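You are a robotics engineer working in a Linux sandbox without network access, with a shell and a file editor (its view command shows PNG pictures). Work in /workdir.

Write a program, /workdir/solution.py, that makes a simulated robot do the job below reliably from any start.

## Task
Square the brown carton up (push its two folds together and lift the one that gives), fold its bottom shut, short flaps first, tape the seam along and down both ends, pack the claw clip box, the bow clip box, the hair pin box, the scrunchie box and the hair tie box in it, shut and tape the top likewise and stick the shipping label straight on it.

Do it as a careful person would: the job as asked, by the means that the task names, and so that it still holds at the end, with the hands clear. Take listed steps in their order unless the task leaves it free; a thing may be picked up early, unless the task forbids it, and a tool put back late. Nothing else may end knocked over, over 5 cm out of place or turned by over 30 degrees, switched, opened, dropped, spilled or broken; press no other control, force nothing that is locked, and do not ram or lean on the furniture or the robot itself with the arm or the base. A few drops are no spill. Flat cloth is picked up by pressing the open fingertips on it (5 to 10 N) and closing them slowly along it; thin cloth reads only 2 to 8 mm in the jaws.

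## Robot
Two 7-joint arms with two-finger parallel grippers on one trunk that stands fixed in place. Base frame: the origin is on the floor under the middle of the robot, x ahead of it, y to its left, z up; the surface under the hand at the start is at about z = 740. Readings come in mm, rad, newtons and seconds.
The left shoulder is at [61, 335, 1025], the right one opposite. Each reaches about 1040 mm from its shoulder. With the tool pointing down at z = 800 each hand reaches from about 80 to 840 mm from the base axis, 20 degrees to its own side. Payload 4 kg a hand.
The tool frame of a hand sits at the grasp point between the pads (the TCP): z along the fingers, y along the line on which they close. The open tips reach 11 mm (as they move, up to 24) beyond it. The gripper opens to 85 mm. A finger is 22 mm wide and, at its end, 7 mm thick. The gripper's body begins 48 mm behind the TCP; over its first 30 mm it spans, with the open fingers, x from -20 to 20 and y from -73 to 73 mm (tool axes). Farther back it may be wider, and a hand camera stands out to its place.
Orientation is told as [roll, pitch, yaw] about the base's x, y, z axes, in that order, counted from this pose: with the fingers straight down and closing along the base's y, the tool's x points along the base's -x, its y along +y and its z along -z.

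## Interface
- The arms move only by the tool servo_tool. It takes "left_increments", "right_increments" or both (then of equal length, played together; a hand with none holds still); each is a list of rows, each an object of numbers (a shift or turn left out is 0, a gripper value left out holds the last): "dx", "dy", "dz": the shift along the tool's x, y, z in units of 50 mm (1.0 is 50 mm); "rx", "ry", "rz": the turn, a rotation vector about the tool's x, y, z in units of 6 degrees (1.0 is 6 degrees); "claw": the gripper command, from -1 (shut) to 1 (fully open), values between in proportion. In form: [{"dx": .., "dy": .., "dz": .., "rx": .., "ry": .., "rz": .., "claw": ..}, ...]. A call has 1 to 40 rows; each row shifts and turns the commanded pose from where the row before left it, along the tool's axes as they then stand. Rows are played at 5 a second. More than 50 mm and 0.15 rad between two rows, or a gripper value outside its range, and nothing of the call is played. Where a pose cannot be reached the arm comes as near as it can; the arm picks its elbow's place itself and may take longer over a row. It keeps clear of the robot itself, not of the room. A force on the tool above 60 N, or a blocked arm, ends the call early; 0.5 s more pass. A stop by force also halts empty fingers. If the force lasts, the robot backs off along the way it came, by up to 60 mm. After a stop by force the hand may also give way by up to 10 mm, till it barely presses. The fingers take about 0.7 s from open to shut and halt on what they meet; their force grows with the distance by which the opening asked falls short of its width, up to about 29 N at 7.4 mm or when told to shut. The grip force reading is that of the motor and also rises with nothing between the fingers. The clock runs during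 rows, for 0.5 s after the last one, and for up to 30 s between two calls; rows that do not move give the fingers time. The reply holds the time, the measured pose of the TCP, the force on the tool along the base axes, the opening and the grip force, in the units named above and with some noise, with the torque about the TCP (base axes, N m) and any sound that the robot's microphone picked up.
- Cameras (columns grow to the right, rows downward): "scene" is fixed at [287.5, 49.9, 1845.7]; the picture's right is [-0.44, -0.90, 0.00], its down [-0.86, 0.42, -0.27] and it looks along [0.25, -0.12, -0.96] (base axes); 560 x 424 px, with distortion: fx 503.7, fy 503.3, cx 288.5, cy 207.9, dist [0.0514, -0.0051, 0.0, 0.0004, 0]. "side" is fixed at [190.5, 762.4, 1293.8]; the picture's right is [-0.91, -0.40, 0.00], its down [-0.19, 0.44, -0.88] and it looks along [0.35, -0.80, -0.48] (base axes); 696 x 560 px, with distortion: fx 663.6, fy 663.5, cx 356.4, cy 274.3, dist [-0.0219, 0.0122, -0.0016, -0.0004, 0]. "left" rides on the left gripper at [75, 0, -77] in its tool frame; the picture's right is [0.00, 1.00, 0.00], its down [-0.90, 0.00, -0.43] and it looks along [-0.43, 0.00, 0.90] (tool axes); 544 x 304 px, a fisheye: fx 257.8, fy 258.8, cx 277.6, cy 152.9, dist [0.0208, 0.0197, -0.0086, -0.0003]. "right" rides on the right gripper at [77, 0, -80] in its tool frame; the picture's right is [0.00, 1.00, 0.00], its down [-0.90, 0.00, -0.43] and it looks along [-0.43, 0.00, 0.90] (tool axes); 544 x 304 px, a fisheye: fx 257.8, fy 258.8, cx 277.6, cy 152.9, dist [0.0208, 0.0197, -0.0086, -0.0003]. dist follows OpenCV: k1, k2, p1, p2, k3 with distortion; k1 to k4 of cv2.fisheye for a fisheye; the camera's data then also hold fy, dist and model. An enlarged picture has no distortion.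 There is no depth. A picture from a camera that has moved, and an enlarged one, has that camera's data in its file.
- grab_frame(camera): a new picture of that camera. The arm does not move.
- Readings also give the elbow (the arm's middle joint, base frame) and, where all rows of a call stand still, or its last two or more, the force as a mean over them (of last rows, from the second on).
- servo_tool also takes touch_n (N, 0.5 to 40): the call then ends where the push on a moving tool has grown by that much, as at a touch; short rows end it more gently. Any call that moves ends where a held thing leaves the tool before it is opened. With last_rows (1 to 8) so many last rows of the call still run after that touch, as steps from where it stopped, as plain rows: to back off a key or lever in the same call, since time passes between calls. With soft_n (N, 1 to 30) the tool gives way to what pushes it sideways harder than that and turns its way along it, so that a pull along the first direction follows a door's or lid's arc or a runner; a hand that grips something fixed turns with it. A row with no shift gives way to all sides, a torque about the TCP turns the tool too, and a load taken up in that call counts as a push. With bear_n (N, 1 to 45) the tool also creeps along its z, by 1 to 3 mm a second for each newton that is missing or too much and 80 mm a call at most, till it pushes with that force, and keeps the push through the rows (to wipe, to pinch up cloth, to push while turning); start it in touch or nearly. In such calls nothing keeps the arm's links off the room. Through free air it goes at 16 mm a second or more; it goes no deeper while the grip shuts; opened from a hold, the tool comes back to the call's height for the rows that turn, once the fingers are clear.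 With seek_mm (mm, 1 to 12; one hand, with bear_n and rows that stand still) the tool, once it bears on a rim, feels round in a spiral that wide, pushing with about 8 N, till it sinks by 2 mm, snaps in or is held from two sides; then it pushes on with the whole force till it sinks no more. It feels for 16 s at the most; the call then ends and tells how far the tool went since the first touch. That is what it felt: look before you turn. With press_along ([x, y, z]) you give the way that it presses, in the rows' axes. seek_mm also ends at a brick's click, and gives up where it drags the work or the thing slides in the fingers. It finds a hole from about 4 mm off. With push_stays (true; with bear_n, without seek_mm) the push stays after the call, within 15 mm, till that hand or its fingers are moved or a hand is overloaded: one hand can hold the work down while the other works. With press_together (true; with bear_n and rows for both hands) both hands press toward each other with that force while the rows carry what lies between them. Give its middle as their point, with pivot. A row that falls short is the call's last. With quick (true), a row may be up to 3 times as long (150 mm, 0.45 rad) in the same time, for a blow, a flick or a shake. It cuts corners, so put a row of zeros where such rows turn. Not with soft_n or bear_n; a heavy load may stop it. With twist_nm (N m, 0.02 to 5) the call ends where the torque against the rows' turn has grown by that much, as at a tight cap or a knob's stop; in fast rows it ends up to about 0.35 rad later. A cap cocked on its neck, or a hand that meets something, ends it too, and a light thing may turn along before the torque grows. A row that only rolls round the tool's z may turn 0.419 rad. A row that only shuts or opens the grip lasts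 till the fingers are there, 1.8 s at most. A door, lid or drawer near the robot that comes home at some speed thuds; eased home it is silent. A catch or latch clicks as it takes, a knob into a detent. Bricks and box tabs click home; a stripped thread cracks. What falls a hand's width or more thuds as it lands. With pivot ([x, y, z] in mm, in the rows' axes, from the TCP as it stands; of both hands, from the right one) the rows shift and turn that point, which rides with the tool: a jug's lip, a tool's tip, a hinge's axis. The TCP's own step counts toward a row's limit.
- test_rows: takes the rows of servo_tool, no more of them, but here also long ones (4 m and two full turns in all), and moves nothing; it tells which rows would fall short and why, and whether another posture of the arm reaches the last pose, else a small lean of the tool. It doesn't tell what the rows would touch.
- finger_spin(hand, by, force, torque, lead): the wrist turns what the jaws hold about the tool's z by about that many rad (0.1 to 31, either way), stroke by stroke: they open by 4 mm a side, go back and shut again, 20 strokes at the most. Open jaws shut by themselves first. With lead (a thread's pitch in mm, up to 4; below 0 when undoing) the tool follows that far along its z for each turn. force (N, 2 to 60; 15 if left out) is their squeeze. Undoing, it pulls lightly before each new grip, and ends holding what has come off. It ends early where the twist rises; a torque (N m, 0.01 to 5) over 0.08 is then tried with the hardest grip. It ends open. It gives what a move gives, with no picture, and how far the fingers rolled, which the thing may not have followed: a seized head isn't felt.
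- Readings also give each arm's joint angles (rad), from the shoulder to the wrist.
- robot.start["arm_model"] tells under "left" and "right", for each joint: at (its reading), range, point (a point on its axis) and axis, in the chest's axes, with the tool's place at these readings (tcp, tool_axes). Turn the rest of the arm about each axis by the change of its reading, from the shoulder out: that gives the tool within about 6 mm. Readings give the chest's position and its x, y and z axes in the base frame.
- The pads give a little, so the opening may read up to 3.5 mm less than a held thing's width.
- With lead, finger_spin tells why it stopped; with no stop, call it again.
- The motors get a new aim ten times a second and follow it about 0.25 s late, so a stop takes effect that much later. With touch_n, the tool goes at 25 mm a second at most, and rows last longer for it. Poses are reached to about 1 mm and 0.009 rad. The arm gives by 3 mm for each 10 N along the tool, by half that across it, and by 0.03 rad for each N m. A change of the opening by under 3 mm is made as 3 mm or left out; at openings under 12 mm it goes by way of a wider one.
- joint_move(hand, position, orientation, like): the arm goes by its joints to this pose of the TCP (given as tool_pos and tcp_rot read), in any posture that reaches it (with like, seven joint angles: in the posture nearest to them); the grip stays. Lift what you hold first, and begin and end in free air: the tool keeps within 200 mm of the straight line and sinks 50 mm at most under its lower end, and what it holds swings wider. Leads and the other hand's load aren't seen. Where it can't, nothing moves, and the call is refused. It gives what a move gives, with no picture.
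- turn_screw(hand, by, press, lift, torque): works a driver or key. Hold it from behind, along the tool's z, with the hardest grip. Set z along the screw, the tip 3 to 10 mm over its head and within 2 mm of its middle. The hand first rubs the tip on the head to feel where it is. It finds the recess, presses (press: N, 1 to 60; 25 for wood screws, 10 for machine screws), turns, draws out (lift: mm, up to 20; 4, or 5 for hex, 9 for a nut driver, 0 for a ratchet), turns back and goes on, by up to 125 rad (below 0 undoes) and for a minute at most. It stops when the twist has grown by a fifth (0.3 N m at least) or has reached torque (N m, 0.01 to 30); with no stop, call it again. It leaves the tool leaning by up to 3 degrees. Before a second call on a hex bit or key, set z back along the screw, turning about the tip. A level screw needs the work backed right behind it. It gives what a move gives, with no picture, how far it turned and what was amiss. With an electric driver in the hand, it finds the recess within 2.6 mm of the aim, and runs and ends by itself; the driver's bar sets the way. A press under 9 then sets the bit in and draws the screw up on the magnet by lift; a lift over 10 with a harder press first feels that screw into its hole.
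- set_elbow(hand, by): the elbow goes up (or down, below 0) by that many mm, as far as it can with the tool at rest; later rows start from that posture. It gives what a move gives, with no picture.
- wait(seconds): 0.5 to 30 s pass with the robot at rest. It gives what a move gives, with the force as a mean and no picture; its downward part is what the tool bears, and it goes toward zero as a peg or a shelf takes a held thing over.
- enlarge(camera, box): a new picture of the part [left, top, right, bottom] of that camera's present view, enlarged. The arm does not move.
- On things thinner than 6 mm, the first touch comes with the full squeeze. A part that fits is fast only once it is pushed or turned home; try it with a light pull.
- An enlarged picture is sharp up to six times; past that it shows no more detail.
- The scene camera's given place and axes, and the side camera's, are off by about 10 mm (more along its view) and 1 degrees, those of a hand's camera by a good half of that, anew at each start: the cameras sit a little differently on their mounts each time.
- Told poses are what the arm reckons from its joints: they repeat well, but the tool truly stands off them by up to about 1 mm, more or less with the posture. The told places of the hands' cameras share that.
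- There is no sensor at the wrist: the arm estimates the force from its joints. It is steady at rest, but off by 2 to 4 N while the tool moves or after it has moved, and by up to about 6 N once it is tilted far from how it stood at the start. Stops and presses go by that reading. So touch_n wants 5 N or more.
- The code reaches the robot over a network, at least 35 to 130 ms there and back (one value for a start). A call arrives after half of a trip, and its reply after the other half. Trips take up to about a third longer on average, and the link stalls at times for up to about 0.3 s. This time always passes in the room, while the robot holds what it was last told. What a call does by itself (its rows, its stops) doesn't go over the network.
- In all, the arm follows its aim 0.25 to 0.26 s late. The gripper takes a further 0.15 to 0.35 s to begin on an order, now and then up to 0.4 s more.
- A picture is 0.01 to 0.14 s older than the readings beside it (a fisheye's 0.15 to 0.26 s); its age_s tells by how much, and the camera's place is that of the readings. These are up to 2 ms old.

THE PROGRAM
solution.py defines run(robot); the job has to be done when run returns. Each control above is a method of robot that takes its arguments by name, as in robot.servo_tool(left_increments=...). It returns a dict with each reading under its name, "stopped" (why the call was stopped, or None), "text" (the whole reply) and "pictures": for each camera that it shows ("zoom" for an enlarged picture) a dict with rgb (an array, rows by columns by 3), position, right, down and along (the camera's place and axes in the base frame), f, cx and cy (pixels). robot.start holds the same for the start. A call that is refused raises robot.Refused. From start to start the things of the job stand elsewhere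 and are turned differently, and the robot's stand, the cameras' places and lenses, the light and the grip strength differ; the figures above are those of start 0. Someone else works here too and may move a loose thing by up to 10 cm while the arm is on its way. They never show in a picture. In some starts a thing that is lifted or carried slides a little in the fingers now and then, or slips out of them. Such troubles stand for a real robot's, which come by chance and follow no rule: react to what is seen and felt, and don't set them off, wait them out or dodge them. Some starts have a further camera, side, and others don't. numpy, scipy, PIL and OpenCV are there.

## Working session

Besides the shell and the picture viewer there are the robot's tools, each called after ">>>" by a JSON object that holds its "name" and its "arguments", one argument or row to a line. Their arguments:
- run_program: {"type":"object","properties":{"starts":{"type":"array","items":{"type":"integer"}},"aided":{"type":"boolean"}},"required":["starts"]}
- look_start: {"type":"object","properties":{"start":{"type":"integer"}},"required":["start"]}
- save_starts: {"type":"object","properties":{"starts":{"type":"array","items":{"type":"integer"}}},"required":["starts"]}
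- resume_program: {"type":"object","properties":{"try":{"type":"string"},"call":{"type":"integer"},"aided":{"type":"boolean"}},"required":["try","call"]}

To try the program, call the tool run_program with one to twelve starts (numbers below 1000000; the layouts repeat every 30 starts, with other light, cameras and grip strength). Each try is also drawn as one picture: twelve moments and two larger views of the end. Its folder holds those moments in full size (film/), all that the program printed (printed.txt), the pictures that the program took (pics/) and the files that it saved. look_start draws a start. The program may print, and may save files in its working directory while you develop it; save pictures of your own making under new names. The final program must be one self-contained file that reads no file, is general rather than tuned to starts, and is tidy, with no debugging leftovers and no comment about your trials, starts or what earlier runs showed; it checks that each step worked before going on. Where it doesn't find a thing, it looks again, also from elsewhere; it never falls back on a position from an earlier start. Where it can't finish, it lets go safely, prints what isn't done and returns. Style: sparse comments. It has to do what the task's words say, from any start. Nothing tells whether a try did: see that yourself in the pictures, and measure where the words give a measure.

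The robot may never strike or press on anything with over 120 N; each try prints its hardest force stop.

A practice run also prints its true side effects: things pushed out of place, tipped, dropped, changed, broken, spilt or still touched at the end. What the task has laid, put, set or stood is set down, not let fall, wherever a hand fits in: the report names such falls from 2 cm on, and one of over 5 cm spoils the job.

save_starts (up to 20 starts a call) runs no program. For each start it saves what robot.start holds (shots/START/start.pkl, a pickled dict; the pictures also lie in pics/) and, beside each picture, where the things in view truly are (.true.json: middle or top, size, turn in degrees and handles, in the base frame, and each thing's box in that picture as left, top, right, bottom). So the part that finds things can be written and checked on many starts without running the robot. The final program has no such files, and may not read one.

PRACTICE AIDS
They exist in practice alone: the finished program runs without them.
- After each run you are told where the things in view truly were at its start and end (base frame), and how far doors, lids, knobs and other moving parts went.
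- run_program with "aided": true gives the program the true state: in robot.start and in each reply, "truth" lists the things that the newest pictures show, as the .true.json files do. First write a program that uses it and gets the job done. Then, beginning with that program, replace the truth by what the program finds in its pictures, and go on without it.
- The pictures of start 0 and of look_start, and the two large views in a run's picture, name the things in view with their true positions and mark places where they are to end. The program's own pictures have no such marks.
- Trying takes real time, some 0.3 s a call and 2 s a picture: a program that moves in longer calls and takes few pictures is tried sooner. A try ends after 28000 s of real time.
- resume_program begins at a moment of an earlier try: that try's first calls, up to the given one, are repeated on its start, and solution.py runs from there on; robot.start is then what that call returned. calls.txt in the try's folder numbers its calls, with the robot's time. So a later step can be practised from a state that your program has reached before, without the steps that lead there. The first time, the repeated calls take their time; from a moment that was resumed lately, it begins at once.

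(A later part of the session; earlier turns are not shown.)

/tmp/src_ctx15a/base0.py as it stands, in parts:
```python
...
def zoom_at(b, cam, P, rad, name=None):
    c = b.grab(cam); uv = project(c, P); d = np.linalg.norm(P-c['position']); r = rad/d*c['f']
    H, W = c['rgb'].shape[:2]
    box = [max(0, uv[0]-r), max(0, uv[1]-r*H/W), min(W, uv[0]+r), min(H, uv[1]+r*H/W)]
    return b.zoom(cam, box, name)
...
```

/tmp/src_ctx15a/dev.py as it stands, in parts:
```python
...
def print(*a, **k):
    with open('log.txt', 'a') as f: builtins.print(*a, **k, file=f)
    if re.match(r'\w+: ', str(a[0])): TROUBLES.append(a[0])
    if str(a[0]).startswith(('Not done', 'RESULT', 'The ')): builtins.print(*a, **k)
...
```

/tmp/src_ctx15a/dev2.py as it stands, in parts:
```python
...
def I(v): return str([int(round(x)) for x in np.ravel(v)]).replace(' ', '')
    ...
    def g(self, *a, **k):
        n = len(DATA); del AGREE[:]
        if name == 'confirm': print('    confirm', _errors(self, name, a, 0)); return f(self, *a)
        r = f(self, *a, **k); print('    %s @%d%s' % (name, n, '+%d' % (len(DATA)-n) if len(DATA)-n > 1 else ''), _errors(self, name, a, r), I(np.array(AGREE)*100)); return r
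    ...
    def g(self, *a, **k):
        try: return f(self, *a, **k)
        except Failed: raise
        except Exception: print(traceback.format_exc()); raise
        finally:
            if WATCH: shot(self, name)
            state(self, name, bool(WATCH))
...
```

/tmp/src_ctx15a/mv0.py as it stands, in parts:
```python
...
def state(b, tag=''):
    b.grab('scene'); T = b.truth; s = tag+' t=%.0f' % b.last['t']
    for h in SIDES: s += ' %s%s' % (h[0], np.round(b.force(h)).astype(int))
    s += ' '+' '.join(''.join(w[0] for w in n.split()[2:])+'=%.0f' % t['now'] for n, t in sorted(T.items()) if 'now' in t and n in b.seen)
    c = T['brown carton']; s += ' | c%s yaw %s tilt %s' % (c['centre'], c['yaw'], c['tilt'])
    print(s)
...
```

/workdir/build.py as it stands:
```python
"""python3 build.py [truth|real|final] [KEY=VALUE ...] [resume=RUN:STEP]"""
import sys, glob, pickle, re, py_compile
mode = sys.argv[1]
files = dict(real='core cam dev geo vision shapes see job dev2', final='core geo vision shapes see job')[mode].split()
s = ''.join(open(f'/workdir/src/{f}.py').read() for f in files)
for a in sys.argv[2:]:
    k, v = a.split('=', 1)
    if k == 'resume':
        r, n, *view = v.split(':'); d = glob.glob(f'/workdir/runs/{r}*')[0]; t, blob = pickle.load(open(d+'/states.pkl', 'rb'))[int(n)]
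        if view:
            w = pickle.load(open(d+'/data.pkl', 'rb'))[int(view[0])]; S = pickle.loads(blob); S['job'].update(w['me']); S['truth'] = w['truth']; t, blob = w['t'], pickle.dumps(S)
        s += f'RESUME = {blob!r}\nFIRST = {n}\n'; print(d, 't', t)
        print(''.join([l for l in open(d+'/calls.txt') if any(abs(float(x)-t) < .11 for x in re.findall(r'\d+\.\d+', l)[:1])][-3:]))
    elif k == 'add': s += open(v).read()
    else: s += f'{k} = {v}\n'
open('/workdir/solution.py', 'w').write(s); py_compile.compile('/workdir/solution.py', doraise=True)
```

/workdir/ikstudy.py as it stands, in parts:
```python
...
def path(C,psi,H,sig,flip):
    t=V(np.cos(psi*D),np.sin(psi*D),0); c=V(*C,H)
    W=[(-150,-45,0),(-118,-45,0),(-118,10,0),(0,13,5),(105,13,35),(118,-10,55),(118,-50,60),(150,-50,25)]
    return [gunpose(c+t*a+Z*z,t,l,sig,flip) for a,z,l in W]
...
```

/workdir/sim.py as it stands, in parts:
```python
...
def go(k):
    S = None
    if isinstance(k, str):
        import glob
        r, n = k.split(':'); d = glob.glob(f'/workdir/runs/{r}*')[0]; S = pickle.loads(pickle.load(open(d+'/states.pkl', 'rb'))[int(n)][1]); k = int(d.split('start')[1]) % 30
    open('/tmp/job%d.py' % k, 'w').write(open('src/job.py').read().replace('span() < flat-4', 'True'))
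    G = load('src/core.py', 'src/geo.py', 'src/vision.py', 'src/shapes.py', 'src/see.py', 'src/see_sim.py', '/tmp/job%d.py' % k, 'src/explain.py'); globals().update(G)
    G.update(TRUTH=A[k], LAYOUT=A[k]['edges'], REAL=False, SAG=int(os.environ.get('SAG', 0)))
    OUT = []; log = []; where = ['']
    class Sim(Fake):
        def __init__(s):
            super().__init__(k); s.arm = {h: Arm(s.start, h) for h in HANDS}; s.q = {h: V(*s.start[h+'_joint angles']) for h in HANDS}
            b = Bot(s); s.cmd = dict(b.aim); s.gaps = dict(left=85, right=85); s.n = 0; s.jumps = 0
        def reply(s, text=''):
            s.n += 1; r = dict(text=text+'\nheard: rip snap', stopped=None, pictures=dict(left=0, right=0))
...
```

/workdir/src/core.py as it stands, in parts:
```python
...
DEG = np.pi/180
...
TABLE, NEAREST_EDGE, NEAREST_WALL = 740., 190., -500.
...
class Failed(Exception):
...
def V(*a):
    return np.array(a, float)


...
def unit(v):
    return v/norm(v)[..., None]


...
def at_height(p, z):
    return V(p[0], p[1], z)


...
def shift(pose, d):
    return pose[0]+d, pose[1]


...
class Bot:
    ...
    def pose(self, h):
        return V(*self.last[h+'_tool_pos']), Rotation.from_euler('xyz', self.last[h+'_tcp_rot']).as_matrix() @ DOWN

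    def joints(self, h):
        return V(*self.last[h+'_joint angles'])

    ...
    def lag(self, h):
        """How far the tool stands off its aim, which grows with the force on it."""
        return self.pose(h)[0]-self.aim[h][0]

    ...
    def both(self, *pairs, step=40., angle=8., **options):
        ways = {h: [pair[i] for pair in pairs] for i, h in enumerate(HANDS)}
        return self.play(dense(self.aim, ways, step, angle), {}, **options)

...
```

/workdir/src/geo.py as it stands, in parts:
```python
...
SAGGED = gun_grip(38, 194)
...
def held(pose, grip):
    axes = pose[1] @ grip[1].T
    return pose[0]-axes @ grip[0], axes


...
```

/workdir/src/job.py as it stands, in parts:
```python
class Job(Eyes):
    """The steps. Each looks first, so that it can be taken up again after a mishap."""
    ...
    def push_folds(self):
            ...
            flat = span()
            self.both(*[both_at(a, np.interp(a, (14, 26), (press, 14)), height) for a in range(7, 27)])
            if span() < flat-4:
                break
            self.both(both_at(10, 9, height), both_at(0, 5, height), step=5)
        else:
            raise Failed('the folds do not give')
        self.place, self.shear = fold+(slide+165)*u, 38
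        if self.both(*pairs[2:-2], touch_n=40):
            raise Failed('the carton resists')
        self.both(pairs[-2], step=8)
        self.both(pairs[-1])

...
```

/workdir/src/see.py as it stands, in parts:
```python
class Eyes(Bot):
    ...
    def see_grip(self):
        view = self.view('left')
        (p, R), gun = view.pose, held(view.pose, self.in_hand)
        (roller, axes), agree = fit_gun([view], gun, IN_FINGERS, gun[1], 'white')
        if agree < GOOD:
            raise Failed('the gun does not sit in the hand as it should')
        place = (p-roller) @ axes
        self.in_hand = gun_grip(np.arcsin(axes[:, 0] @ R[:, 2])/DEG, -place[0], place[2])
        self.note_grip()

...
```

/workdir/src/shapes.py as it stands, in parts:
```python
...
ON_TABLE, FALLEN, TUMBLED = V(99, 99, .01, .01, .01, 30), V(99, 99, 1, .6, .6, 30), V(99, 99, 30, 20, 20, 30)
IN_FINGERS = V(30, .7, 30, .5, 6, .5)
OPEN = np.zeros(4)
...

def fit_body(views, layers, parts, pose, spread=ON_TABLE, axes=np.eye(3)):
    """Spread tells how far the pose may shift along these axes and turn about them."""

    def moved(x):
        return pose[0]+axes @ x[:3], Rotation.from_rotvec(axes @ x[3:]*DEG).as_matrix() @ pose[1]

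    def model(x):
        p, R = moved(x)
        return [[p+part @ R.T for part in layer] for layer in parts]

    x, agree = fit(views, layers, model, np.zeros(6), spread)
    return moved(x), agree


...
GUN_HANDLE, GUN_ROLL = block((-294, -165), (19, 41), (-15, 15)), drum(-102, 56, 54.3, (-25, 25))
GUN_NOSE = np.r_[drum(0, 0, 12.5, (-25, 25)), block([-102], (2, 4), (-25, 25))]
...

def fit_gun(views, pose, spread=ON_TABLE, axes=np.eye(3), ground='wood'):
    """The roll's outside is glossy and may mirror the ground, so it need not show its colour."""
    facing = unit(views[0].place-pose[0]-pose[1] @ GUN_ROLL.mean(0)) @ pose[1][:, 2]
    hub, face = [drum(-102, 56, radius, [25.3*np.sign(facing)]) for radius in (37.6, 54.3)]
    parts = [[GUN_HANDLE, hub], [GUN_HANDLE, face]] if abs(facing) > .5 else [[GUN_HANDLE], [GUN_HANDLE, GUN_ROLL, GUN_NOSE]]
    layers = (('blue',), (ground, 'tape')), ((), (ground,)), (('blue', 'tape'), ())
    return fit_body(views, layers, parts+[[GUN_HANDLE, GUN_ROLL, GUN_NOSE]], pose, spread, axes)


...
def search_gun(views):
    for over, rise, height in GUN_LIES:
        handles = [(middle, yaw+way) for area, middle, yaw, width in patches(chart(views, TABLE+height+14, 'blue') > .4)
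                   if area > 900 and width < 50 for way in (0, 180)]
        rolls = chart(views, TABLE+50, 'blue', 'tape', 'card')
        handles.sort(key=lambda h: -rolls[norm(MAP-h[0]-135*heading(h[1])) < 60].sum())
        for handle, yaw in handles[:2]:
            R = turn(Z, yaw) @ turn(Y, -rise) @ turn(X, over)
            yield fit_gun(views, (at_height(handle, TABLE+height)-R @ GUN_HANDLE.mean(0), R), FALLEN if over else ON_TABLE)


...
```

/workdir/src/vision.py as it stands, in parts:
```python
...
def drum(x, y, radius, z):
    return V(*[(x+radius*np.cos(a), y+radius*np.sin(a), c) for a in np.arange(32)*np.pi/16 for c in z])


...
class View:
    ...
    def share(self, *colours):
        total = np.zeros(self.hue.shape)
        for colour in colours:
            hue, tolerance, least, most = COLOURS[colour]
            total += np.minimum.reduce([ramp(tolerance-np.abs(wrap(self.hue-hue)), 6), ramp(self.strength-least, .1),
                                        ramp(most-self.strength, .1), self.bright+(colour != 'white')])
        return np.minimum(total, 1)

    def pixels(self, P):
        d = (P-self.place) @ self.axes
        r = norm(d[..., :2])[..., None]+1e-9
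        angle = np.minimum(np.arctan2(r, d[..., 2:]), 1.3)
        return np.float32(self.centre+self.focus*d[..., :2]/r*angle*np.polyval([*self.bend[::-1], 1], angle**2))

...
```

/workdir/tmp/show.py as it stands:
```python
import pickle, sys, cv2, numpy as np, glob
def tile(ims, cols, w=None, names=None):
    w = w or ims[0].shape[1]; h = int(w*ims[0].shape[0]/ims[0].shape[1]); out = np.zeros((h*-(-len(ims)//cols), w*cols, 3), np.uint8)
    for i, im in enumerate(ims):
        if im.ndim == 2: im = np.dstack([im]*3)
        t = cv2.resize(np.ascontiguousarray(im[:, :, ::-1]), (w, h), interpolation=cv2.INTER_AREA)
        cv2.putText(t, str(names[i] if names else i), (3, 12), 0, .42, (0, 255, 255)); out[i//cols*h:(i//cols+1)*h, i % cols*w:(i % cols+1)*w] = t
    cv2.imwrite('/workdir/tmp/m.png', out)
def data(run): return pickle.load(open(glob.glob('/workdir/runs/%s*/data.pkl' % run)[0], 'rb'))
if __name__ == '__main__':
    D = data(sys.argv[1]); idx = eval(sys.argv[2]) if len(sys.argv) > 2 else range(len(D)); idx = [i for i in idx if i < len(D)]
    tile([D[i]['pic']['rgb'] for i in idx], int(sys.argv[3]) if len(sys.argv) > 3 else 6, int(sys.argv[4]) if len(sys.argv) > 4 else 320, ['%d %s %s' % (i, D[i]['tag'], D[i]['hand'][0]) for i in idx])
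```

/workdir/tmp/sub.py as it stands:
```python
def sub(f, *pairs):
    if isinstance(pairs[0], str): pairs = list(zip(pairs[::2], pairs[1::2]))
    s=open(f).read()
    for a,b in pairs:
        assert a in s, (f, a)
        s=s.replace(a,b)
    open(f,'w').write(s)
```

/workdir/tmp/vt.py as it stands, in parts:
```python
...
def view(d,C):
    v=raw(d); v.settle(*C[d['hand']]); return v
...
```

```bash
cd /workdir && cat > exp/o1.py <<'EOF'
_both = Job.both
def _b(self, *pairs, **k):
    if k.get('touch_n') != 40: return _both(self, *pairs, **k)
    _both(self, *pairs[:17])
    for i in range(17, 27):
        try: _both(self, pairs[i])
        finally:
            state(self, 'row %d' % (i+1)); print('     lag', I(self.lag('left')), I(self.lag('right')), I(self.pose('right')[0]), I(self.pose('right')[1][:, 2]*100), I(self.pose('right')[1][:, 0]*100), 'elbow', I(self.last['right_elbow']), self.joints('right'), I(V(*self.last['right_ft_torque'])*10))
            if i in (20, 22, 23, 24):
                zoom_at(self, 'side' if 'side' in CAMS else 'scene', self.pose('right')[0]+60*Z, 230, 'o%d' % i); zoom_at(self, 'scene', self.pose('right')[0]+60*Z, 300, 's%d' % i)
    raise SystemExit
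Job.both = _b
EOF
python3 build.py real add=exp/o1.py resume=091_start231:1 LAST=2
```

```text
/workdir/runs/091_start231 t 91.3
58 91.3 s wait
59 91.4 s grab_frame
```

>>> {"name": "resume_program", "arguments": {
  "try": "091_start231",
  "call": 59,
  "aided": true
}}

```text
start 231: the program ran to its end; ended at 178 s after 75 calls; force stops 0; side effects: ct carton right is still touched; ct carton left is still touched; picture: runs/092_start231/film.png
truly, at the start (base frame, mm): brown carton middle [444.0, -20.0, 742.0], turned -58.0 degrees; claw clip box middle [395.0, -479.0, 761.0], turned 140.0 degrees; brown carton inside top [411.0, -42.0, 818.0], turned -58.0 degrees; bow clip box middle [324.0, -412.0, 757.0], turned 135.0 degrees; hair pin box middle [444.0, -432.0, 754.0], turned 136.0 degrees; scrunchie box middle [389.0, -331.0, 761.0], turned 142.0 degrees; hair tie box middle [485.0, -383.0, 758.0], turned 139.0 degrees; shipping label middle [451.0, 472.0, 815.0], turned -84.0 degrees; brown carton left wall middle [428.0, 5.0, 748.0], turned to 2.0 degrees (shut 90.0, open 0.0); brown carton left bottom flap middle [361.0, -38.0, 748.0], turned to 0.0 degrees (shut 90.0, open 0.0); brown carton front bottom flap middle [373.0, -65.0, 742.0], turned to 0.0 degrees (shut 90.0, open 0.0); brown carton left top flap middle [496.0, 48.0, 748.0], turned to 0.0 degrees (shut 90.0, open 0.0); white order tray middle [404.0, -398.0, 747.0], turned 138.0 degrees; brown carton front top flap middle [515.0, 25.0, 742.0], turned to 0.0 degrees (shut 90.0, open 0.0); brown carton back wall middle [525.0, -147.0, 751.0], turned to 178.0 degrees (shut 90.0, open 0.0); brown carton back bottom flap middle [454.0, -192.0, 751.0], turned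 to 0.0 degrees (shut 90.0, open 0.0)
truly, at the end (base frame, mm): brown carton middle [497.0, -16.0, 744.0], turned -89.0 degrees; claw clip box middle [393.0, -481.0, 761.0], turned 142.0 degrees; brown carton inside top [458.0, -16.0, 821.0], turned -89.0 degrees; bow clip box middle [320.0, -417.0, 757.0], turned 137.0 degrees; hair pin box middle [440.0, -432.0, 754.0], turned 138.0 degrees; scrunchie box middle [382.0, -333.0, 761.0], turned 144.0 degrees; hair tie box middle [480.0, -381.0, 758.0], turned 141.0 degrees; shipping label middle [451.0, 472.0, 815.0], turned -84.0 degrees; brown carton left wall middle [497.0, 97.0, 820.0], turned to 94.4 degrees (shut 90.0, open 0.0); brown carton right wall middle [499.0, -117.0, 821.0], turned to 94.4 degrees (shut 90.0, open 0.0); brown carton left top flap middle [577.0, 98.0, 819.0], turned to 0.0 degrees (shut 90.0, open 0.0); brown carton left bottom flap middle [417.0, 96.0, 821.0], turned to 0.0 degrees (shut 90.0, open 0.0); brown carton right top flap middle [579.0, -116.0, 820.0], turned to -0.0 degrees (shut 90.0, open 0.0); brown carton right bottom flap middle [419.0, -117.0, 821.0], turned to -0.0 degrees (shut 90.0, open 0.0); brown carton back wall middle [498.0, -4.0, 897.0], turned to 85.6 degrees (shut 90.0, open 0.0); brown carton back top flap middle [582.0, -3.0, 896.0], turned to 0.0 degrees (shut 90.0, open 0.0)
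truly, parts that move: brown carton left wall turns from 90 (shut) to 0 (open) degrees: 2 at the start, 2 to 101.1 on the way, 94.4 at the end; brown carton left bottom flap turns from 90 (shut) to 0 (open) degrees: 0 at the start, 0 to 0 on the way, 0 at the end; brown carton front bottom flap turns from 90 (shut) to 0 (open) degrees: 0 at the start, 0 to 0 on the way, 0 at the end; brown carton left top flap turns from 90 (shut) to 0 (open) degrees: 0 at the start, 0 to 0 on the way, 0 at the end; brown carton front top flap turns from 90 (shut) to 0 (open) degrees: 0 at the start, 0 to 0 on the way, 0 at the end; brown carton back wall turns from 90 (shut) to 0 (open) degrees: 178 at the start, 78.9 to 178 on the way, 85.6 at the end; brown carton back bottom flap turns from 90 (shut) to 0 (open) degrees: 0 at the start, 0 to 0 on the way, 0 at the end; brown carton back top flap turns from 90 (shut) to 0 (open) degrees: 0 at the start, 0 to 0 on the way, 0 at the end
```

```bash
cd /workdir && grep -v "jm " runs/092_start231/log.txt | cut -c1-190; ls runs/092_start231; cat tmp/tl.py; python3 tmp/tl.py 4 330 'runs/092_start231/o2*.png' 'runs/092_start231/s2*.png'
```

```text
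#1 square the carton up t=92
    set_elbow
    see_carton @0 roll 0 [487,-86] yaw -57 shear 2 flaps [-2,0,-4,-1] err [2,-2] 0.6 true 2 [0,0,0,0] [98]
    confirm carton [0,2,0] 0.99
    set_elbow
    see_carton @3 roll 0 [501,-75] yaw -89 shear 1 flaps [-2,0,-3,-1] err [2,-3] 0.5 true 2 [0,0,0,0] [98]
    confirm carton [0,2,0] 0.99
row 18 t=168 l[1,13,4] r[1,-11,14] bw=115 lw=65 rw=65 | c[500,0,742] y-90 t0
     lag [1,10,-1] [2,-5,7] [504,-175,901] [0,-29,-96] [100,0,0] elbow [209,25,1196] [ 1.2  1.1  1.6  1.6  2.3 -1.5 -2.8] [3,4,0]
row 19 t=168 l[0,15,4] r[1,-11,14] bw=111 lw=69 rw=69 | c[500,-2,742] y-89 t0
     lag [1,9,-1] [3,-5,8] [504,-168,905] [0,-30,-96] [100,0,0] elbow [207,26,1195] [ 1.2  1.1  1.6  1.5  2.3 -1.5 -2.8] [3,2,-1]
row 20 t=169 l[-2,12,0] r[0,-10,15] bw=107 lw=73 rw=73 | c[500,-4,742] y-89 t0
     lag [0,8,-1] [3,-4,9] [504,-160,908] [0,-30,-95] [100,0,0] elbow [204,28,1193] [ 1.2  1.1  1.6  1.5  2.3 -1.5 -2.8] [4,1,-1]
row 21 t=170 l[-1,11,-1] r[0,-8,17] bw=104 lw=76 rw=76 | c[499,-5,742] y-89 t0
     lag [0,8,-2] [3,-3,10] [504,-153,911] [0,-32,-95] [100,0,0] elbow [201,30,1190] [ 1.2  1.2  1.6  1.5  2.3 -1.5 -2.9] [3,0,-2]
row 22 t=172 l[-1,-2,2] r[-1,-2,0] bw=93 lw=87 rw=87 | c[499,-16,742] y-90 t0
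     lag [0,-1,-1] [1,0,0] [502,-143,902] [0,-33,-94] [100,1,0] elbow [198,35,1183] [ 1.2  1.2  1.6  1.5  2.3 -1.5 -2.9] [4,-2,1]
row 23 t=172 l[0,-1,0] r[2,-3,1] bw=91 lw=89 rw=89 | c[499,-16,743] y-90 t0
     lag [0,-1,0] [1,0,0] [502,-135,904] [1,-34,-94] [100,1,0] elbow [194,37,1180] [ 1.3  1.2  1.6  1.5  2.3 -1.6 -2.9] [6,3,-1]
row 24 t=174 l[1,0,2] r[1,-2,-2] bw=88 lw=92 rw=92 | c[498,-15,743] y-90 t0
     lag [0,0,-1] [1,0,0] [502,-127,904] [0,-35,-94] [100,1,0] elbow [193,39,1177] [ 1.3  1.2  1.6  1.4  2.3 -1.6 -2.9] [2,2,-1]
row 25 t=175 l[-1,1,1] r[1,-4,-1] bw=85 lw=95 rw=95 | c[498,-15,743] y-89 t0
     lag [0,0,-1] [1,-1,0] [502,-120,904] [0,-36,-93] [100,1,0] elbow [191,41,1173] [ 1.3  1.2  1.6  1.4  2.3 -1.6 -2.9] [2,0,-3]
row 26 t=176 l[0,1,1] r[1,-5,-2] bw=79 lw=101 rw=101 | c[498,-24,745] y-89 t0
     lag [0,1,0] [1,-1,0] [502,-113,904] [0,-36,-93] [100,1,0] elbow [192,42,1171] [ 1.3  1.2  1.6  1.4  2.3 -1.6 -3. ] [3,-1,-2]
row 27 t=177 l[0,-1,2] r[1,-2,-1] bw=86 lw=94 rw=94 | c[497,-16,744] y-89 t0
     lag [0,0,0] [1,0,0] [502,-122,904] [0,-36,-93] [100,1,0] elbow [193,40,1175] [ 1.3  1.2  1.6  1.4  2.3 -1.6 -2.9] [1,2,-3]
push_folds t=177 l[0,-1,2] r[1,-2,-1] bw=86 lw=94 rw=94 | c[497,-16,744] y-89 t0
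square_up t=177 l[0,-1,2] r[1,-2,-1] bw=86 lw=94 rw=94 | c[497,-16,744] y-89 t0
calls.txt
data.pkl
elbow.txt
film
film.png
log.txt
o20.pkl
o20.png
o22.pkl
o22.png
o23.pkl
o23.png
o24.pkl
o24.png
pics
printed.txt
s20.pkl
s20.png
s22.pkl
s22.png
s23.pkl
s23.png
s24.pkl
s24.png
solution.py
states.pkl
import sys, glob, cv2; sys.path.insert(0, '/workdir/tmp')
from show import tile
fs = [f for p in sys.argv[3:] for f in sorted(glob.glob(p))]
tile([cv2.imread(f)[:, :, ::-1] for f in fs], int(sys.argv[1]), int(sys.argv[2]), [f.split('/')[-1][:-4] for f in fs])
```

View /workdir/tmp/m.png

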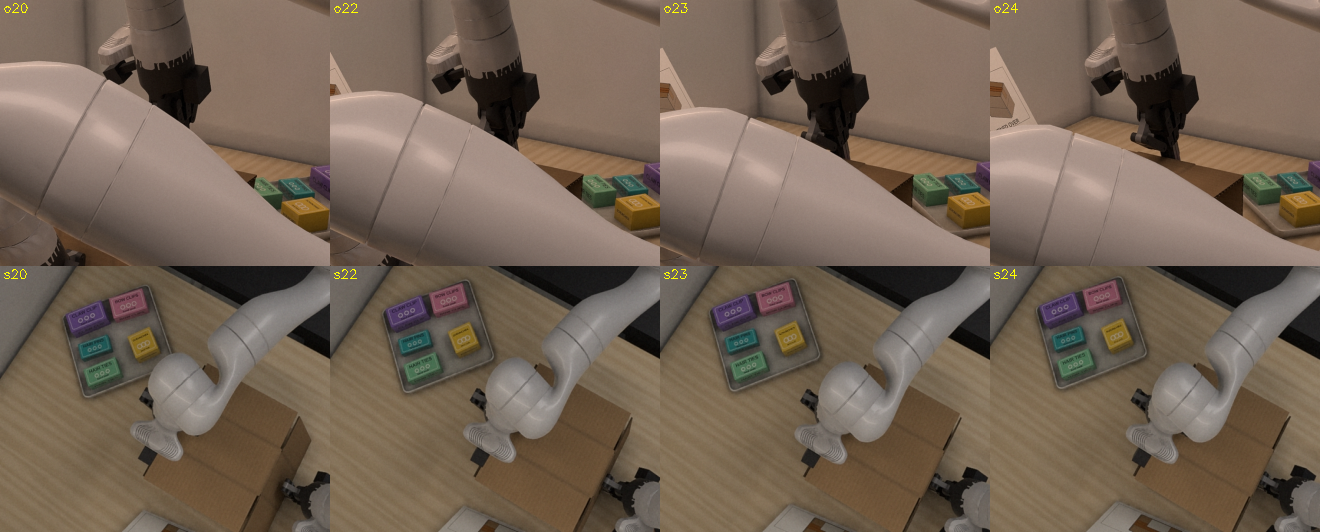

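```bash
cd /workdir && grep -h see_grip runs/091*/log.txt | awk '{print $3,$4,$5,$6,$7,$8,$9,$10,$11,$12,$13,$14}' | sed 's/gap [0-9.]*//' | tr '\n' '|' | cut -c1-2600; echo; sed -n '/#16/,$p' runs/091_start235/log.txt | grep -v "jm " | cut -c1-170; for s in 186 231 237; do grep -h -A1 'push_folds t' runs/086_start$s/log.txt 2>/dev/null | head -0; done; grep -h -A4 'push_folds t' runs/091*/log.txt | grep -o 'shear [0-9]*' | tr '\n' ' '
```

```text
36.2 [-196. 30. 2.5]  true 38.4 194.9 0.8 [] |35.8 [-196.1 30. 2.8]  true 38.4 194.9 0.1 [] |36.3 [-195.2 30. 3.1]  true 38.6 194.3 1.1 [] |36.1 [-195.3 30. 3.2]  true 38.4 194.3 0.9 [] |47.1 [-192.4 30. 0.1]  true 46.5 193.5 1.1 [] |47.5 [-192.2 30. -0.3]  true 46.5 193.6 1.2 [] |39.5 [-192.8 30. 2. ]  true 40.4 192.8 0.9 []|39.9 [-192.7 30. 1.3]  true 40.4 192.8 0.9 [] |37.8 [-191. 30. 7.8]  true 37.7 190.7 9.8 [] |38.2 [-190.8 30. 7. ]  true 37.3 190.6 9.5 []|37.7 [-191.7 30. 6.2]  true 37.3 190.8 8.2 [] |38.2 [-191.6 30. 5.4]  true 36.9 190.9 8.0 [] |38.7 [-193.5 30. 2.1]  true 38.4 192.7 2.9 [] |38.9 [-193.3 30. 1.6]  true 38.9 192.8 2.8 [] |39.3 [-195.6 30. -0.5]  true 39.5 194.5 0.3 [] |39.7 [-195.4 30. -1.1]  true 39.5 194.6 0.5 [] |47.6 [-192.4 30. 0.5]  true 45.7 192.1 0.9 [] |48.1 [-192.2 30. -0.2]  true 46.6 192.4 0.9 [] |40.0 [-191.2 30. 5. ]  true 38.8 191.4 4.6 []|40.4 [-191. 30. 4.4]  true 38.8 191.4 4.8 [] |38.1 [-192.9 30. 4.2]  true 38.2 192.0 3.5 [] |37.6 [-193.1 30. 5. ]  true 38.6 192.0 3.2 []|36.0 [-197.5 30. 6.1]  true 42.3 193.4 -1.3 [] |34.0 [-198.1 30. 8.4]  true 42.3 193.5 -1.2 [] |42.8 [-192.5 30. 1.9]  true 42.4 191.0 1.4 [] |43.1 [-192.6 30. 1.8]  true 42.4 191.2 1.3 [] |34.8 [-197.5 30. 9.6]  true 38.1 196.3 4.0 [] |34.6 [-197.4 30. 9.5]  true 37.9 196.3 4.0 [] |34.5 [-203.8 30. 13.2]  true 37.5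 202.5 7.6 [] |34.1 [-204. 30. 13.7]  true 37.5 202.5 7.8 [] |48.9 [-191.3 30. 0.9]  true 47.2 192.3 2.3 [] |48.9 [-191.2 30. 0.9]  true 47.2 192.3 2.5 [] |40.9 [-190.3 30. 5.2]  true 40.2 190.5 5.6 [] |41.1 [-190. 30. 4.6]  true 40.2 190.5 4.9 [] |38.7 [-190.9 30. 5.7]  true 38.4 190.1 3.7 [] |38.7 [-191.1 30. 5.9]  true 38.4 190.0 3.9 [] |39.7 [-190.9 30. 2.8]  true 39.2 190.5 3.3 [] |39.6 [-191. 30. 3.]  true 39.2 190.5 3.3 [] |38.4 [-192.7 30. 3.6]  true 38.7 191.9 1.9 [] |38.0 [-193.1 30. 4.3]  true 39.1 192.6 2.4 [] |38.3 [-191.8 30. 3. ]  true 38.8 191.5 1.6 []|38.2 [-191.7 30. 3.4]  true 38.8 191.4 1.5 [] |

#16 stick the label on t=1456
    see_carton @109 roll 270 [474,-156] yaw -120 shear 88 flaps [90,90,90,90] err [1,-1] 0.1 true 88 [93,92,90,90] [98]
    see_label @110 [576,288,815] err [1,0,0] -0.1 [95]
    confirm label [0,1,0] 0.96
take_label t=1493 l[-1,-1,-2] r[-1,0,-2] btf=90 bw=92 ftf=90 ltf=93 rtf=92 rw=88 | c[541,-191,787] y-120 t90
    see_pinch @112 moved [-3,2,0] 1.0 err [4,0,5] -1.1 tilt 35 [93]
    confirm carton [4,0,0] 0.86
stick_label t=1525 l[-1,0,0] r[-1,-1,5] bbf=90 btf=90 bw=92 fbf=90 ftf=90 lbf=90 ltf=93 lw=88 | c[541,-191,788] y-120 t90
stick_label: left hand out of reach, approached as far as the arm can: row 2 (row 2: the arm would meet the other arm; short by 19.0 mm and 0.0 rad)
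    see_carton @114 roll 270 [474,-156] yaw -120 shear 88 flaps [90,90,90,90] err [1,-1] -0.1 true 88 [93,92,90,90] [91]
stick_label t=1581 l[0,0,-1] r[-1,0,-1] bbf=90 btf=90 bw=92 ftf=90 ltf=93 lw=88 rtf=92 rw=88 | c[541,-191,788] y-120 t90
#17 clear the hands t=1581
RESULT 2000 s real, 1 troubles: stick_label: left hand out of reach, approached as far as the arm can:
shear 37 shear 35 shear 35 shear 89 shear 35 shear 33 shear 34 shear 32 shear 32 shear 30 shear 32 
```

```bash
cd /workdir && cat tmp/vt.py | head -40 && cat > tmp/g1.py <<'EOF'
import sys; sys.path[:0]=['tmp','.']
from vt import *
D=data('091_start226'); ims=[]; names=[]
for i in [k for k,d in enumerate(D) if d['tag']=='see_grip']:
    d=D[i]; v=view(d,d['me']['mount']); gun=held(v.pose,d['me']['in_hand'])
    (p,R),ag=fit_gun([v],gun,IN_FINGERS,gun[1],'white')
    im=v.rgb.copy()
    for part,c in ((GUN_HANDLE,(255,255,0)),(GUN_ROLL,(255,0,0)),(GUN_NOSE,(0,255,0))):
        cv2.polylines(im,[cv2.convexHull(np.int32(v.pixels(p+part@R.T)*16))],True,c,1,cv2.LINE_AA,4)
    print(i,'%.2f %.1f'%(ag,np.arcsin(R[:,0]@v.pose[1][:,2])/DEG))
    if i in (100,102) or len(ims)==2: ims.append(im); names.append(str(i))
tile(ims,3,500,names)
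EOF
python3 tmp/g1.py
```

```text
import sys, time, os; sys.path[:0]=['tmp','.']
from show import *
from off import load
G=load('src/core.py','src/geo.py','src/vision.py',*(['src/shapes.py'] if os.path.exists('src/shapes.py') else [])); G['DEBUG']=1; G['DBG']={}; globals().update(G)
np.set_printoptions(precision=1, suppress=True, linewidth=200)
RUNS=[f[5:].split('/')[0] for f in sorted(glob.glob('runs/05[5-9]*/data.pkl'))]
def raw(d): return View(d['pic'],d['pose'],d['gap'])
def flat_truth(T):
    c=T['brown carton']; return V(*(V(*c['centre'])+75*heading(c['yaw']))[:2],c['yaw'])
def cal(run, show=False):
    f='tmp/cal_%s.pkl'%run
    if not os.path.exists(f):
        D=data(run); C={}; x0=flat_truth(D[11]['truth'])
        for h in HANDS:
            vs=[raw(d) for d in D if d['tag']=='survey' and d['hand']==h]; w=wood_tint(vs)
            vs+=[raw(d) for d in D[12:15] if d['hand']==h and np.abs(flat_truth(d['truth'])-x0).max()<.1 and 'brown carton' in d['seen']]
            [v.settle(np.zeros(6),w,25) for v in vs]
            x,q=fit_mount(vs); C[h]=x[3:],w
            if show: print(len(vs),x[:3]-x0,x[3:],'%.3f'%q,end=' | ')
        pickle.dump(C,open(f,'wb'))
    return pickle.load(open(f,'rb'))
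def view(d,C):
    v=raw(d); v.settle(*C[d['hand']]); return v
def overlay(v,parts,colour=(0,255,0),im=None,k=2):
    im=cv2.resize(np.uint8(np.clip(v.rgb*1.4,0,255)),None,fx=k,fy=k,interpolation=cv2.INTER_CUBIC) if im is None else im
    D=cv2.resize(np.float32(v.outside(parts,v.rays)),None,fx=k,fy=k); im[np.abs(D)<.3]=colour; return im
def carton_truth(d):
    T=d['truth']; c=T['brown carton']; roll=d['me']['roll']; n='brown carton '; side='bottom' if roll<180 else 'top'
    if not all(n+k in T for k in ('back wall','left wall')): return None
    m=(V(*c['centre'])+T[n+'back wall']['centre'])/2; yaw=c['yaw']
    if roll in (90,270): yaw=bearing(d['me']['axis'])+wrap(yaw-bearing(d['me']['axis']),180)
    return V(m[0],m[1],yaw,T[n+'left wall']['now'],*[T.get(n+k+' '+side+' flap',{'now':0})['now'] for k in ('left','right','front','back')])
39 0.94 38.1
41 0.94 37.6
100 0.92 36.0
102 0.90 34.0
106 0.92 42.8
108 0.92 43.1
```

View /workdir/tmp/m.png

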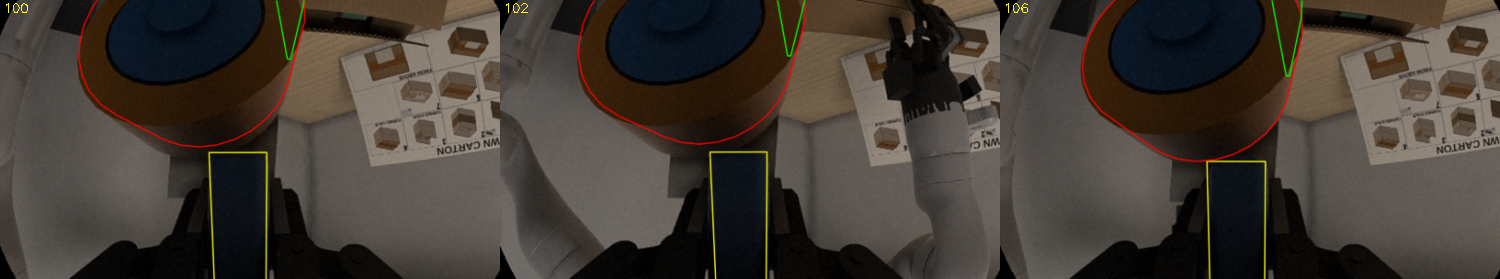

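```bash
cd /workdir && cat > tmp/g2.py <<'EOF'
import sys; sys.path[:0]=['tmp','.']
from vt import *
def fg(views, pose, thr):
    facing = unit(views[0].place-pose[0]-pose[1] @ GUN_ROLL.mean(0)) @ pose[1][:, 2]
    hub, face = [drum(-102, 56, radius, [25.3*np.sign(facing)]) for radius in (37.6, 54.3)]
    parts = [[GUN_HANDLE, hub], [GUN_HANDLE, face]] if abs(facing) > thr else [[GUN_HANDLE], [GUN_HANDLE, GUN_ROLL, GUN_NOSE]]
    layers = (('blue',), ('white', 'tape')), ((), ('white',)), (('blue', 'tape'), ())
    return facing, fit_body(views, layers, parts+[[GUN_HANDLE, GUN_ROLL, GUN_NOSE]], pose, IN_FINGERS, pose[1])
rows=[]
for run in sorted(f[5:].split('/')[0] for a in sys.argv[1:] for f in glob.glob('runs/%s*/data.pkl'%a)):
    D=data(run)
    for i in [k for k,d in enumerate(D) if d['tag']=='see_grip']:
        d=D[i]; v=view(d,d['me']['mount']); gun=held(v.pose,d['me']['in_hand']); g=d['truth']['blue tape gun']; out=[]
        for thr in (.5,.1):
            f,((p,R),ag)=fg([v],gun,thr)
            out+=[*((p+R@V(-142,30,0)-g['centre'])@R)[[0,2]], ((p+R@V(-235,30,0)-g['handles'][0])@R)[2], ag*100, np.arcsin(R[:,0]@v.pose[1][:,2])/DEG]
        rows.append([f*100,*out])
A=np.array(rows); print(len(A),'facing',A[:,0].min(),np.median(A[:,0]),A[:,0].max())
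for k in (1,6):
    nose=A[:,k+1]+(A[:,k+1]-A[:,k+2])*142/93
    print('mean',A[:,k:k+4].mean(0),'sd',A[:,k:k+4].std(0),'min',A[:,k:k+4].min(0),'max',A[:,k:k+4].max(0),'nose',nose.mean().round(1),nose.std().round(1),np.abs(nose).max().round(1))
EOF
python3 tmp/g2.py 086 091
```

```text
99 facing 74.69911292359289 80.7736296292299 85.55026404196289
mean [ 0.3 -0.3 -0.6 96. ] sd [1.2 1.2 3.5 1.5] min [ -3.3  -2.6 -15.6  90.5] max [ 4.9  1.8  4.7 98.3] nose 0.3 3.5 17.8
mean [ 0.3 -0.3 -0.6 96. ] sd [1.2 1.2 3.5 1.5] min [ -3.3  -2.6 -15.6  90.5] max [ 4.9  1.8  4.7 98.3] nose 0.3 3.5 17.8
```

```bash
cd /workdir && sed -n '/#15/,/#16/p' runs/091_start226/log.txt | grep "  go" | head -4; cat > tmp/g1.py <<'EOF'
import sys; sys.path[:0]=['tmp','.']
from vt import *
D=data('091_start226'); ims=[]; names=[]
for i in (102,106):
    d=D[i]; v=view(d,d['me']['mount']); gun=held(v.pose,d['me']['in_hand'])
    (p,R),ag=fit_gun([v],gun,IN_FINGERS,gun[1],'white')
    facing=unit(v.place-p-R@GUN_ROLL.mean(0))@R[:,2]
    for im in (np.uint8(np.clip(v.rgb*1.6,0,255)), np.uint8(np.dstack([v.share('tape'),v.share('white'),v.share('blue')])*200*v.clear[...,None])):
        for part,c in ((GUN_HANDLE,(255,255,0)),(GUN_ROLL,(255,255,255)),*[(drum(-102,56,r,[25.3*np.sign(facing)]),(0,255,255)) for r in (37.6,54.3)]):
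            cv2.polylines(im,[cv2.convexHull(np.int32(v.pixels(p+part@R.T)*16))],True,c,1,cv2.LINE_AA,4)
        ims.append(im[:,50:390]); names.append(str(i))
tile(ims,4,380,names)
EOF
python3 tmp/g1.py
```

```text
      go [-1,1,1] [-1,2,-5] [0,0,11] 0 False
      go [-2,1,3] [-1,2,5] [0,0,10] 4 False
      go [6,2,1] [7,0,-4] [-3,0,14] 16 True
      go [3,1,0] [6,-1,-5] [-3,0,14] 16 True
```

View /workdir/tmp/m.png

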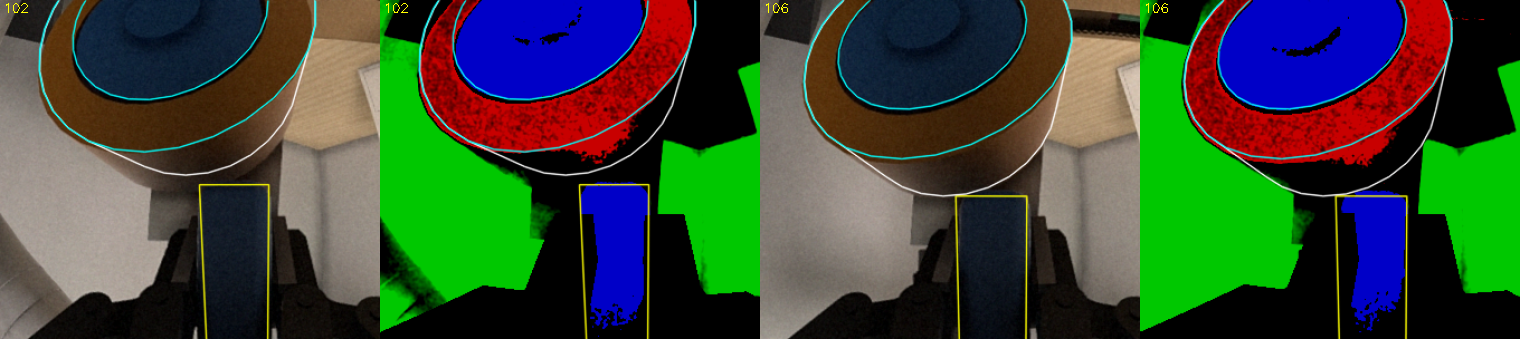

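```bash
cd /workdir && cat > tmp/g2.py <<'EOF'
import sys; sys.path[:0]=['tmp','.']
from vt import *
def fg(views, pose, ground, pivot, spread, rim=37.6):
    facing = unit(views[0].place-pose[0]-pose[1] @ GUN_ROLL.mean(0)) @ pose[1][:, 2]
    hub, face = [drum(-102, 56, radius, [25.3*np.sign(facing)]) for radius in (rim, 54.3)]
    parts = [[GUN_HANDLE, hub], [GUN_HANDLE, face]]+[[GUN_HANDLE, GUN_ROLL, GUN_NOSE]]
    layers = (('blue',), (*ground, 'tape')), ((), ground), (('blue', 'tape'), ())
    o=V(-pivot,0,0)
    (p,R),ag=fit_body(views, layers, [[q-o for q in l] for l in parts], (pose[0]+pose[1]@o,pose[1]), spread, pose[1])
    return (p-R@o,R),ag
W,WW=('white',),('white','wood')
VAR=[(W,0,IN_FINGERS),(WW,0,IN_FINGERS),(W,194,V(3,.7,2,.5,6,.5)),(WW,194,V(3,.7,2,.5,6,.5)),(WW,194,V(1.5,.7,1,.5,6,.5)),(WW,0,IN_FINGERS,38.5)]
rows=[]
for run in sorted(f[5:].split('/')[0] for a in sys.argv[1:] for f in glob.glob('runs/%s*/data.pkl'%a)):
    D=data(run)
    for i in [k for k,d in enumerate(D) if d['tag']=='see_grip']:
        d=D[i]; v=view(d,d['me']['mount']); gun=held(v.pose,SAGGED); g=d['truth']['blue tape gun']; out=[]
        for var in VAR:
            (p,R),ag=fg([v],gun,*var)
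            m,h=(p+R@V(-142,30,0)-g['centre'])@R,(p+R@V(-235,30,0)-g['handles'][0])@R
            out.append([m[0],m[2],m[2]+(m[2]-h[2])*142/93,ag*100])
        rows.append(out)
A=np.array(rows); print(len(A))
for k,var in enumerate(VAR): B=A[:,k]; print(var[:2],'mean',B.mean(0),'sd',B.std(0),'min',B.min(0),'max',B.max(0))
EOF
timeout 550 python3 tmp/g2.py 086 091
```

```text
99
(('white',), 0) mean [ 0.3 -0.3  0.3 96.1] sd [1.1 1.2 3.2 1.4] min [-3.  -2.6 -6.1 90.9] max [ 4.5  1.8 15.1 98.4]
(('white', 'wood'), 0) mean [ 0.2 -0.3 -0.6 96.1] sd [1.1 1.2 2.4 1.3] min [-2.8 -2.6 -6.1 92.2] max [ 3.6  1.9 10.  98.2]
(('white',), 194) mean [ 0.2 -0.4 -1.2 96.4] sd [1.  1.  2.7 1.1] min [ -1.7  -2.3 -11.5  93.4] max [ 2.3  2.4  5.6 98.3]
(('white', 'wood'), 194) mean [ 0.2 -0.5 -1.6 96.4] sd [0.9 1.  2.5 1. ] min [ -1.6  -2.3 -10.5  93.9] max [ 2.2  2.4  4.3 98.1]
(('white', 'wood'), 194) mean [ 0.1 -0.4 -1.9 96.4] sd [1.1 1.2 3.4 1.1] min [ -2.4  -2.6 -12.9  93.7] max [ 2.4  3.1  4.6 98.1]
(('white', 'wood'), 0) mean [-0.3  0.6 -4.5 96.6] sd [1.  1.2 1.8 1.1] min [-3.  -1.6 -8.8 92.8] max [ 2.2  3.   0.9 98.1]
```

```bash
cd /workdir && python3 - <<'EOF'
s=open('tmp/g2.py').read()
s=s.replace('rim=37.6):','rim=37.6, out=54.3):').replace('(rim, 54.3)','(rim, out)')
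s=s.replace(s[s.index('VAR=['):s.index('rows=[]')],"VAR=[(WW,0,IN_FINGERS,38),(WW,0,IN_FINGERS,37.6,53.7),(WW,0,IN_FINGERS,38,55),(WW,0,IN_FINGERS,38.5,55),(WW,194,V(6,.7,4,.5,6,.5)),(WW,194,V(6,.7,4,.5,3,.5)),(WW,194,V(6,.7,4,.5,6,.5),37.2),(WW,194,V(6,1.5,4,1,6,1))]\n")
s=s.replace('print(var[:2],','print(var[1:],')
open('tmp/g2.py','w').write(s)
EOF
timeout 570 python3 tmp/g2.py 086 091
```

```text
99
(0, array([30. ,  0.7, 30. ,  0.5,  6. ,  0.5]), 38) mean [-0.   0.1 -2.3 96.4] sd [1.  1.2 2.1 1.2] min [-2.9 -2.1 -7.3 92.6] max [ 3.1  2.3  5.8 98.2]
(0, array([30. ,  0.7, 30. ,  0.5,  6. ,  0.5]), 37.6, 53.7) mean [ 0.2 -0.3 -0.1 96. ] sd [1.1 1.2 2.7 1.4] min [-2.9 -2.6 -6.1 91.9] max [ 3.7  1.9 11.  98.1]
(0, array([30. ,  0.7, 30. ,  0.5,  6. ,  0.5]), 38, 55) mean [ 0.1 -0.1 -2.6 96.6] sd [1.  1.2 1.9 1.3] min [-2.6 -2.3 -7.2 92. ] max [ 2.8  2.   4.  98.2]
(0, array([30. ,  0.7, 30. ,  0.5,  6. ,  0.5]), 38.5, 55) mean [-0.1  0.3 -4.5 96.7] sd [1.  1.2 1.8 1.1] min [-2.6 -1.9 -8.8 92.3] max [ 2.4  2.7  1.3 98.3]
(194, array([6. , 0.7, 4. , 0.5, 6. , 0.5])) mean [ 0.2 -0.6 -1.4 96.5] sd [0.9 1.1 1.9 1. ] min [-2.  -2.7 -6.4 93.9] max [ 2.1  1.9  4.1 98.2]
(194, array([6. , 0.7, 4. , 0.5, 3. , 0.5])) mean [ 0.3 -0.6 -1.2 96.5] sd [0.9 1.1 1.9 1. ] min [-1.7 -2.7 -5.9 93.8] max [ 2.2  1.9  3.8 98.3]
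(194, array([6. , 0.7, 4. , 0.5, 6. , 0.5]), 37.2) mean [ 0.3 -0.9  0.1 96.2] sd [0.9 1.  2.1 1. ] min [-1.9 -3.1 -6.4 93.3] max [ 2.1  1.4  6.  98.2]
(194, array([6. , 1.5, 4. , 1. , 6. , 1. ])) mean [ 0.3 -0.5 -1.2 97. ] sd [0.8 1.  2.  0.8] min [-2.  -2.7 -6.1 94.5] max [ 2.   1.9  4.8 98.8]
```

```bash
cd /workdir && grep -n "fit_gun" src/*.py | cut -c1-150 && cat > tmp/e.py <<'EOF'
from sub import sub
sub('src/shapes.py', '''def fit_body(views, layers, parts, pose, spread=ON_TABLE, axes=np.eye(3)):
    """Spread tells how far the pose may shift along these axes and turn about them."""

    def moved(x):
        return pose[0]+axes @ x[:3], Rotation.from_rotvec(axes @ x[3:]*DEG).as_matrix() @ pose[1]
''', '''def fit_body(views, layers, parts, pose, spread=ON_TABLE, axes=np.eye(3), pivot=0*X):
    """Spread tells how far the body's pivot may shift along these axes, and how far the body may turn about them."""

    def moved(x):
        R = Rotation.from_rotvec(axes @ x[3:]*DEG).as_matrix() @ pose[1]
        return pose[0]+axes @ x[:3]+(pose[1]-R) @ pivot, R
''',
'IN_FINGERS = V(30, .7, 30, .5, 6, .5)', 'IN_FINGERS = V(6, 1, 4, .7, 6, .7)',
"def fit_gun(views, pose, spread=ON_TABLE, axes=np.eye(3), ground='wood'):", "def fit_gun(views, pose, ground=('wood',), **freedom):",
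"layers = (('blue',), (ground, 'tape')), ((), (ground,)), (('blue', 'tape'), ())", "layers = (('blue',), (*ground, 'tape')), ((), ground), (('blue', 'tape'), ())",
"GUN_NOSE]], pose, spread, axes)", "GUN_NOSE]], pose, **freedom)",
"            yield fit_gun(views, (at_height(handle, TABLE+height)-R @ GUN_HANDLE.mean(0), R), FALLEN if over else ON_TABLE)",
"            pose = at_height(handle, TABLE+height)-R @ GUN_HANDLE.mean(0), R\n            yield fit_gun(views, pose, spread=FALLEN if over else ON_TABLE)")
sub('src/see.py', "held(view.pose, self.in_hand)\n        (roller, axes), agree = fit_gun([view], gun, IN_FINGERS, gun[1], 'white')",
"held(view.pose, SAGGED)\n        (roller, axes), agree = fit_gun([view], gun, ('white', 'wood'), spread=IN_FINGERS, axes=gun[1], pivot=SAGGED[0])")
sub('src/job.py', '''        if self.both(*pairs[2:-2], touch_n=40):
            raise Failed('the carton resists')
        self.both(pairs[-2], step=8)
''', '''        self.both(*pairs[2:19])
        # A fingertip that stays caught on top of the fold must not bear down on the rising wall.
        caught = np.clip(self.lag('right')[2], 0, 9)*Z
        self.both(*[(left, shift(right, caught)) for left, right in pairs[19:-2]])
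        self.both(pairs[-2], step=8)
''')
EOF
PYTHONPATH=tmp python3 tmp/e.py; cat > exp/o1.py <<'EOF'
_both = Job.both
def _b(self, *pairs, **k):
    if sys._getframe(1).f_code.co_name != 'push_folds' or len(pairs) < 15: return _both(self, *pairs, **k)
    if len(pairs) == 20 and self.shear < 30 or len(pairs) == 17:
        _both(self, *pairs, **k); state(self, 'part'); print('     lag', I(self.lag('left')), I(self.lag('right'))); return
    for i in range(0, len(pairs), 3):
        _both(self, *pairs[i:i+3]); state(self, 'row %d' % (i+3)); print('     lag', I(self.lag('left')), I(self.lag('right')))
Job.both = _b
EOF
python3 build.py real add=exp/o1.py resume=091_start237:1 LAST=2
```

```text
src/job.py:370:        self.confirm('tape gun', gun[0], fit_gun([self.view('left')], gun))
src/see.py:171:        (roller, axes), agree = fit_gun([view], gun, IN_FINGERS, gun[1], 'white')
src/see_sim.py:2:def fit_gun(views, pose, *a): return pose, 1
src/shapes.py:87:def fit_gun(views, pose, spread=ON_TABLE, axes=np.eye(3), ground='wood'):
src/shapes.py:123:            yield fit_gun(views, (at_height(handle, TABLE+height)-R @ GUN_HANDLE.mean(0), R), FALLEN if over else ON_TABLE)
/workdir/runs/091_start237 t 86.9
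55 86.9 s wait
56 86.9 s grab_frame
```

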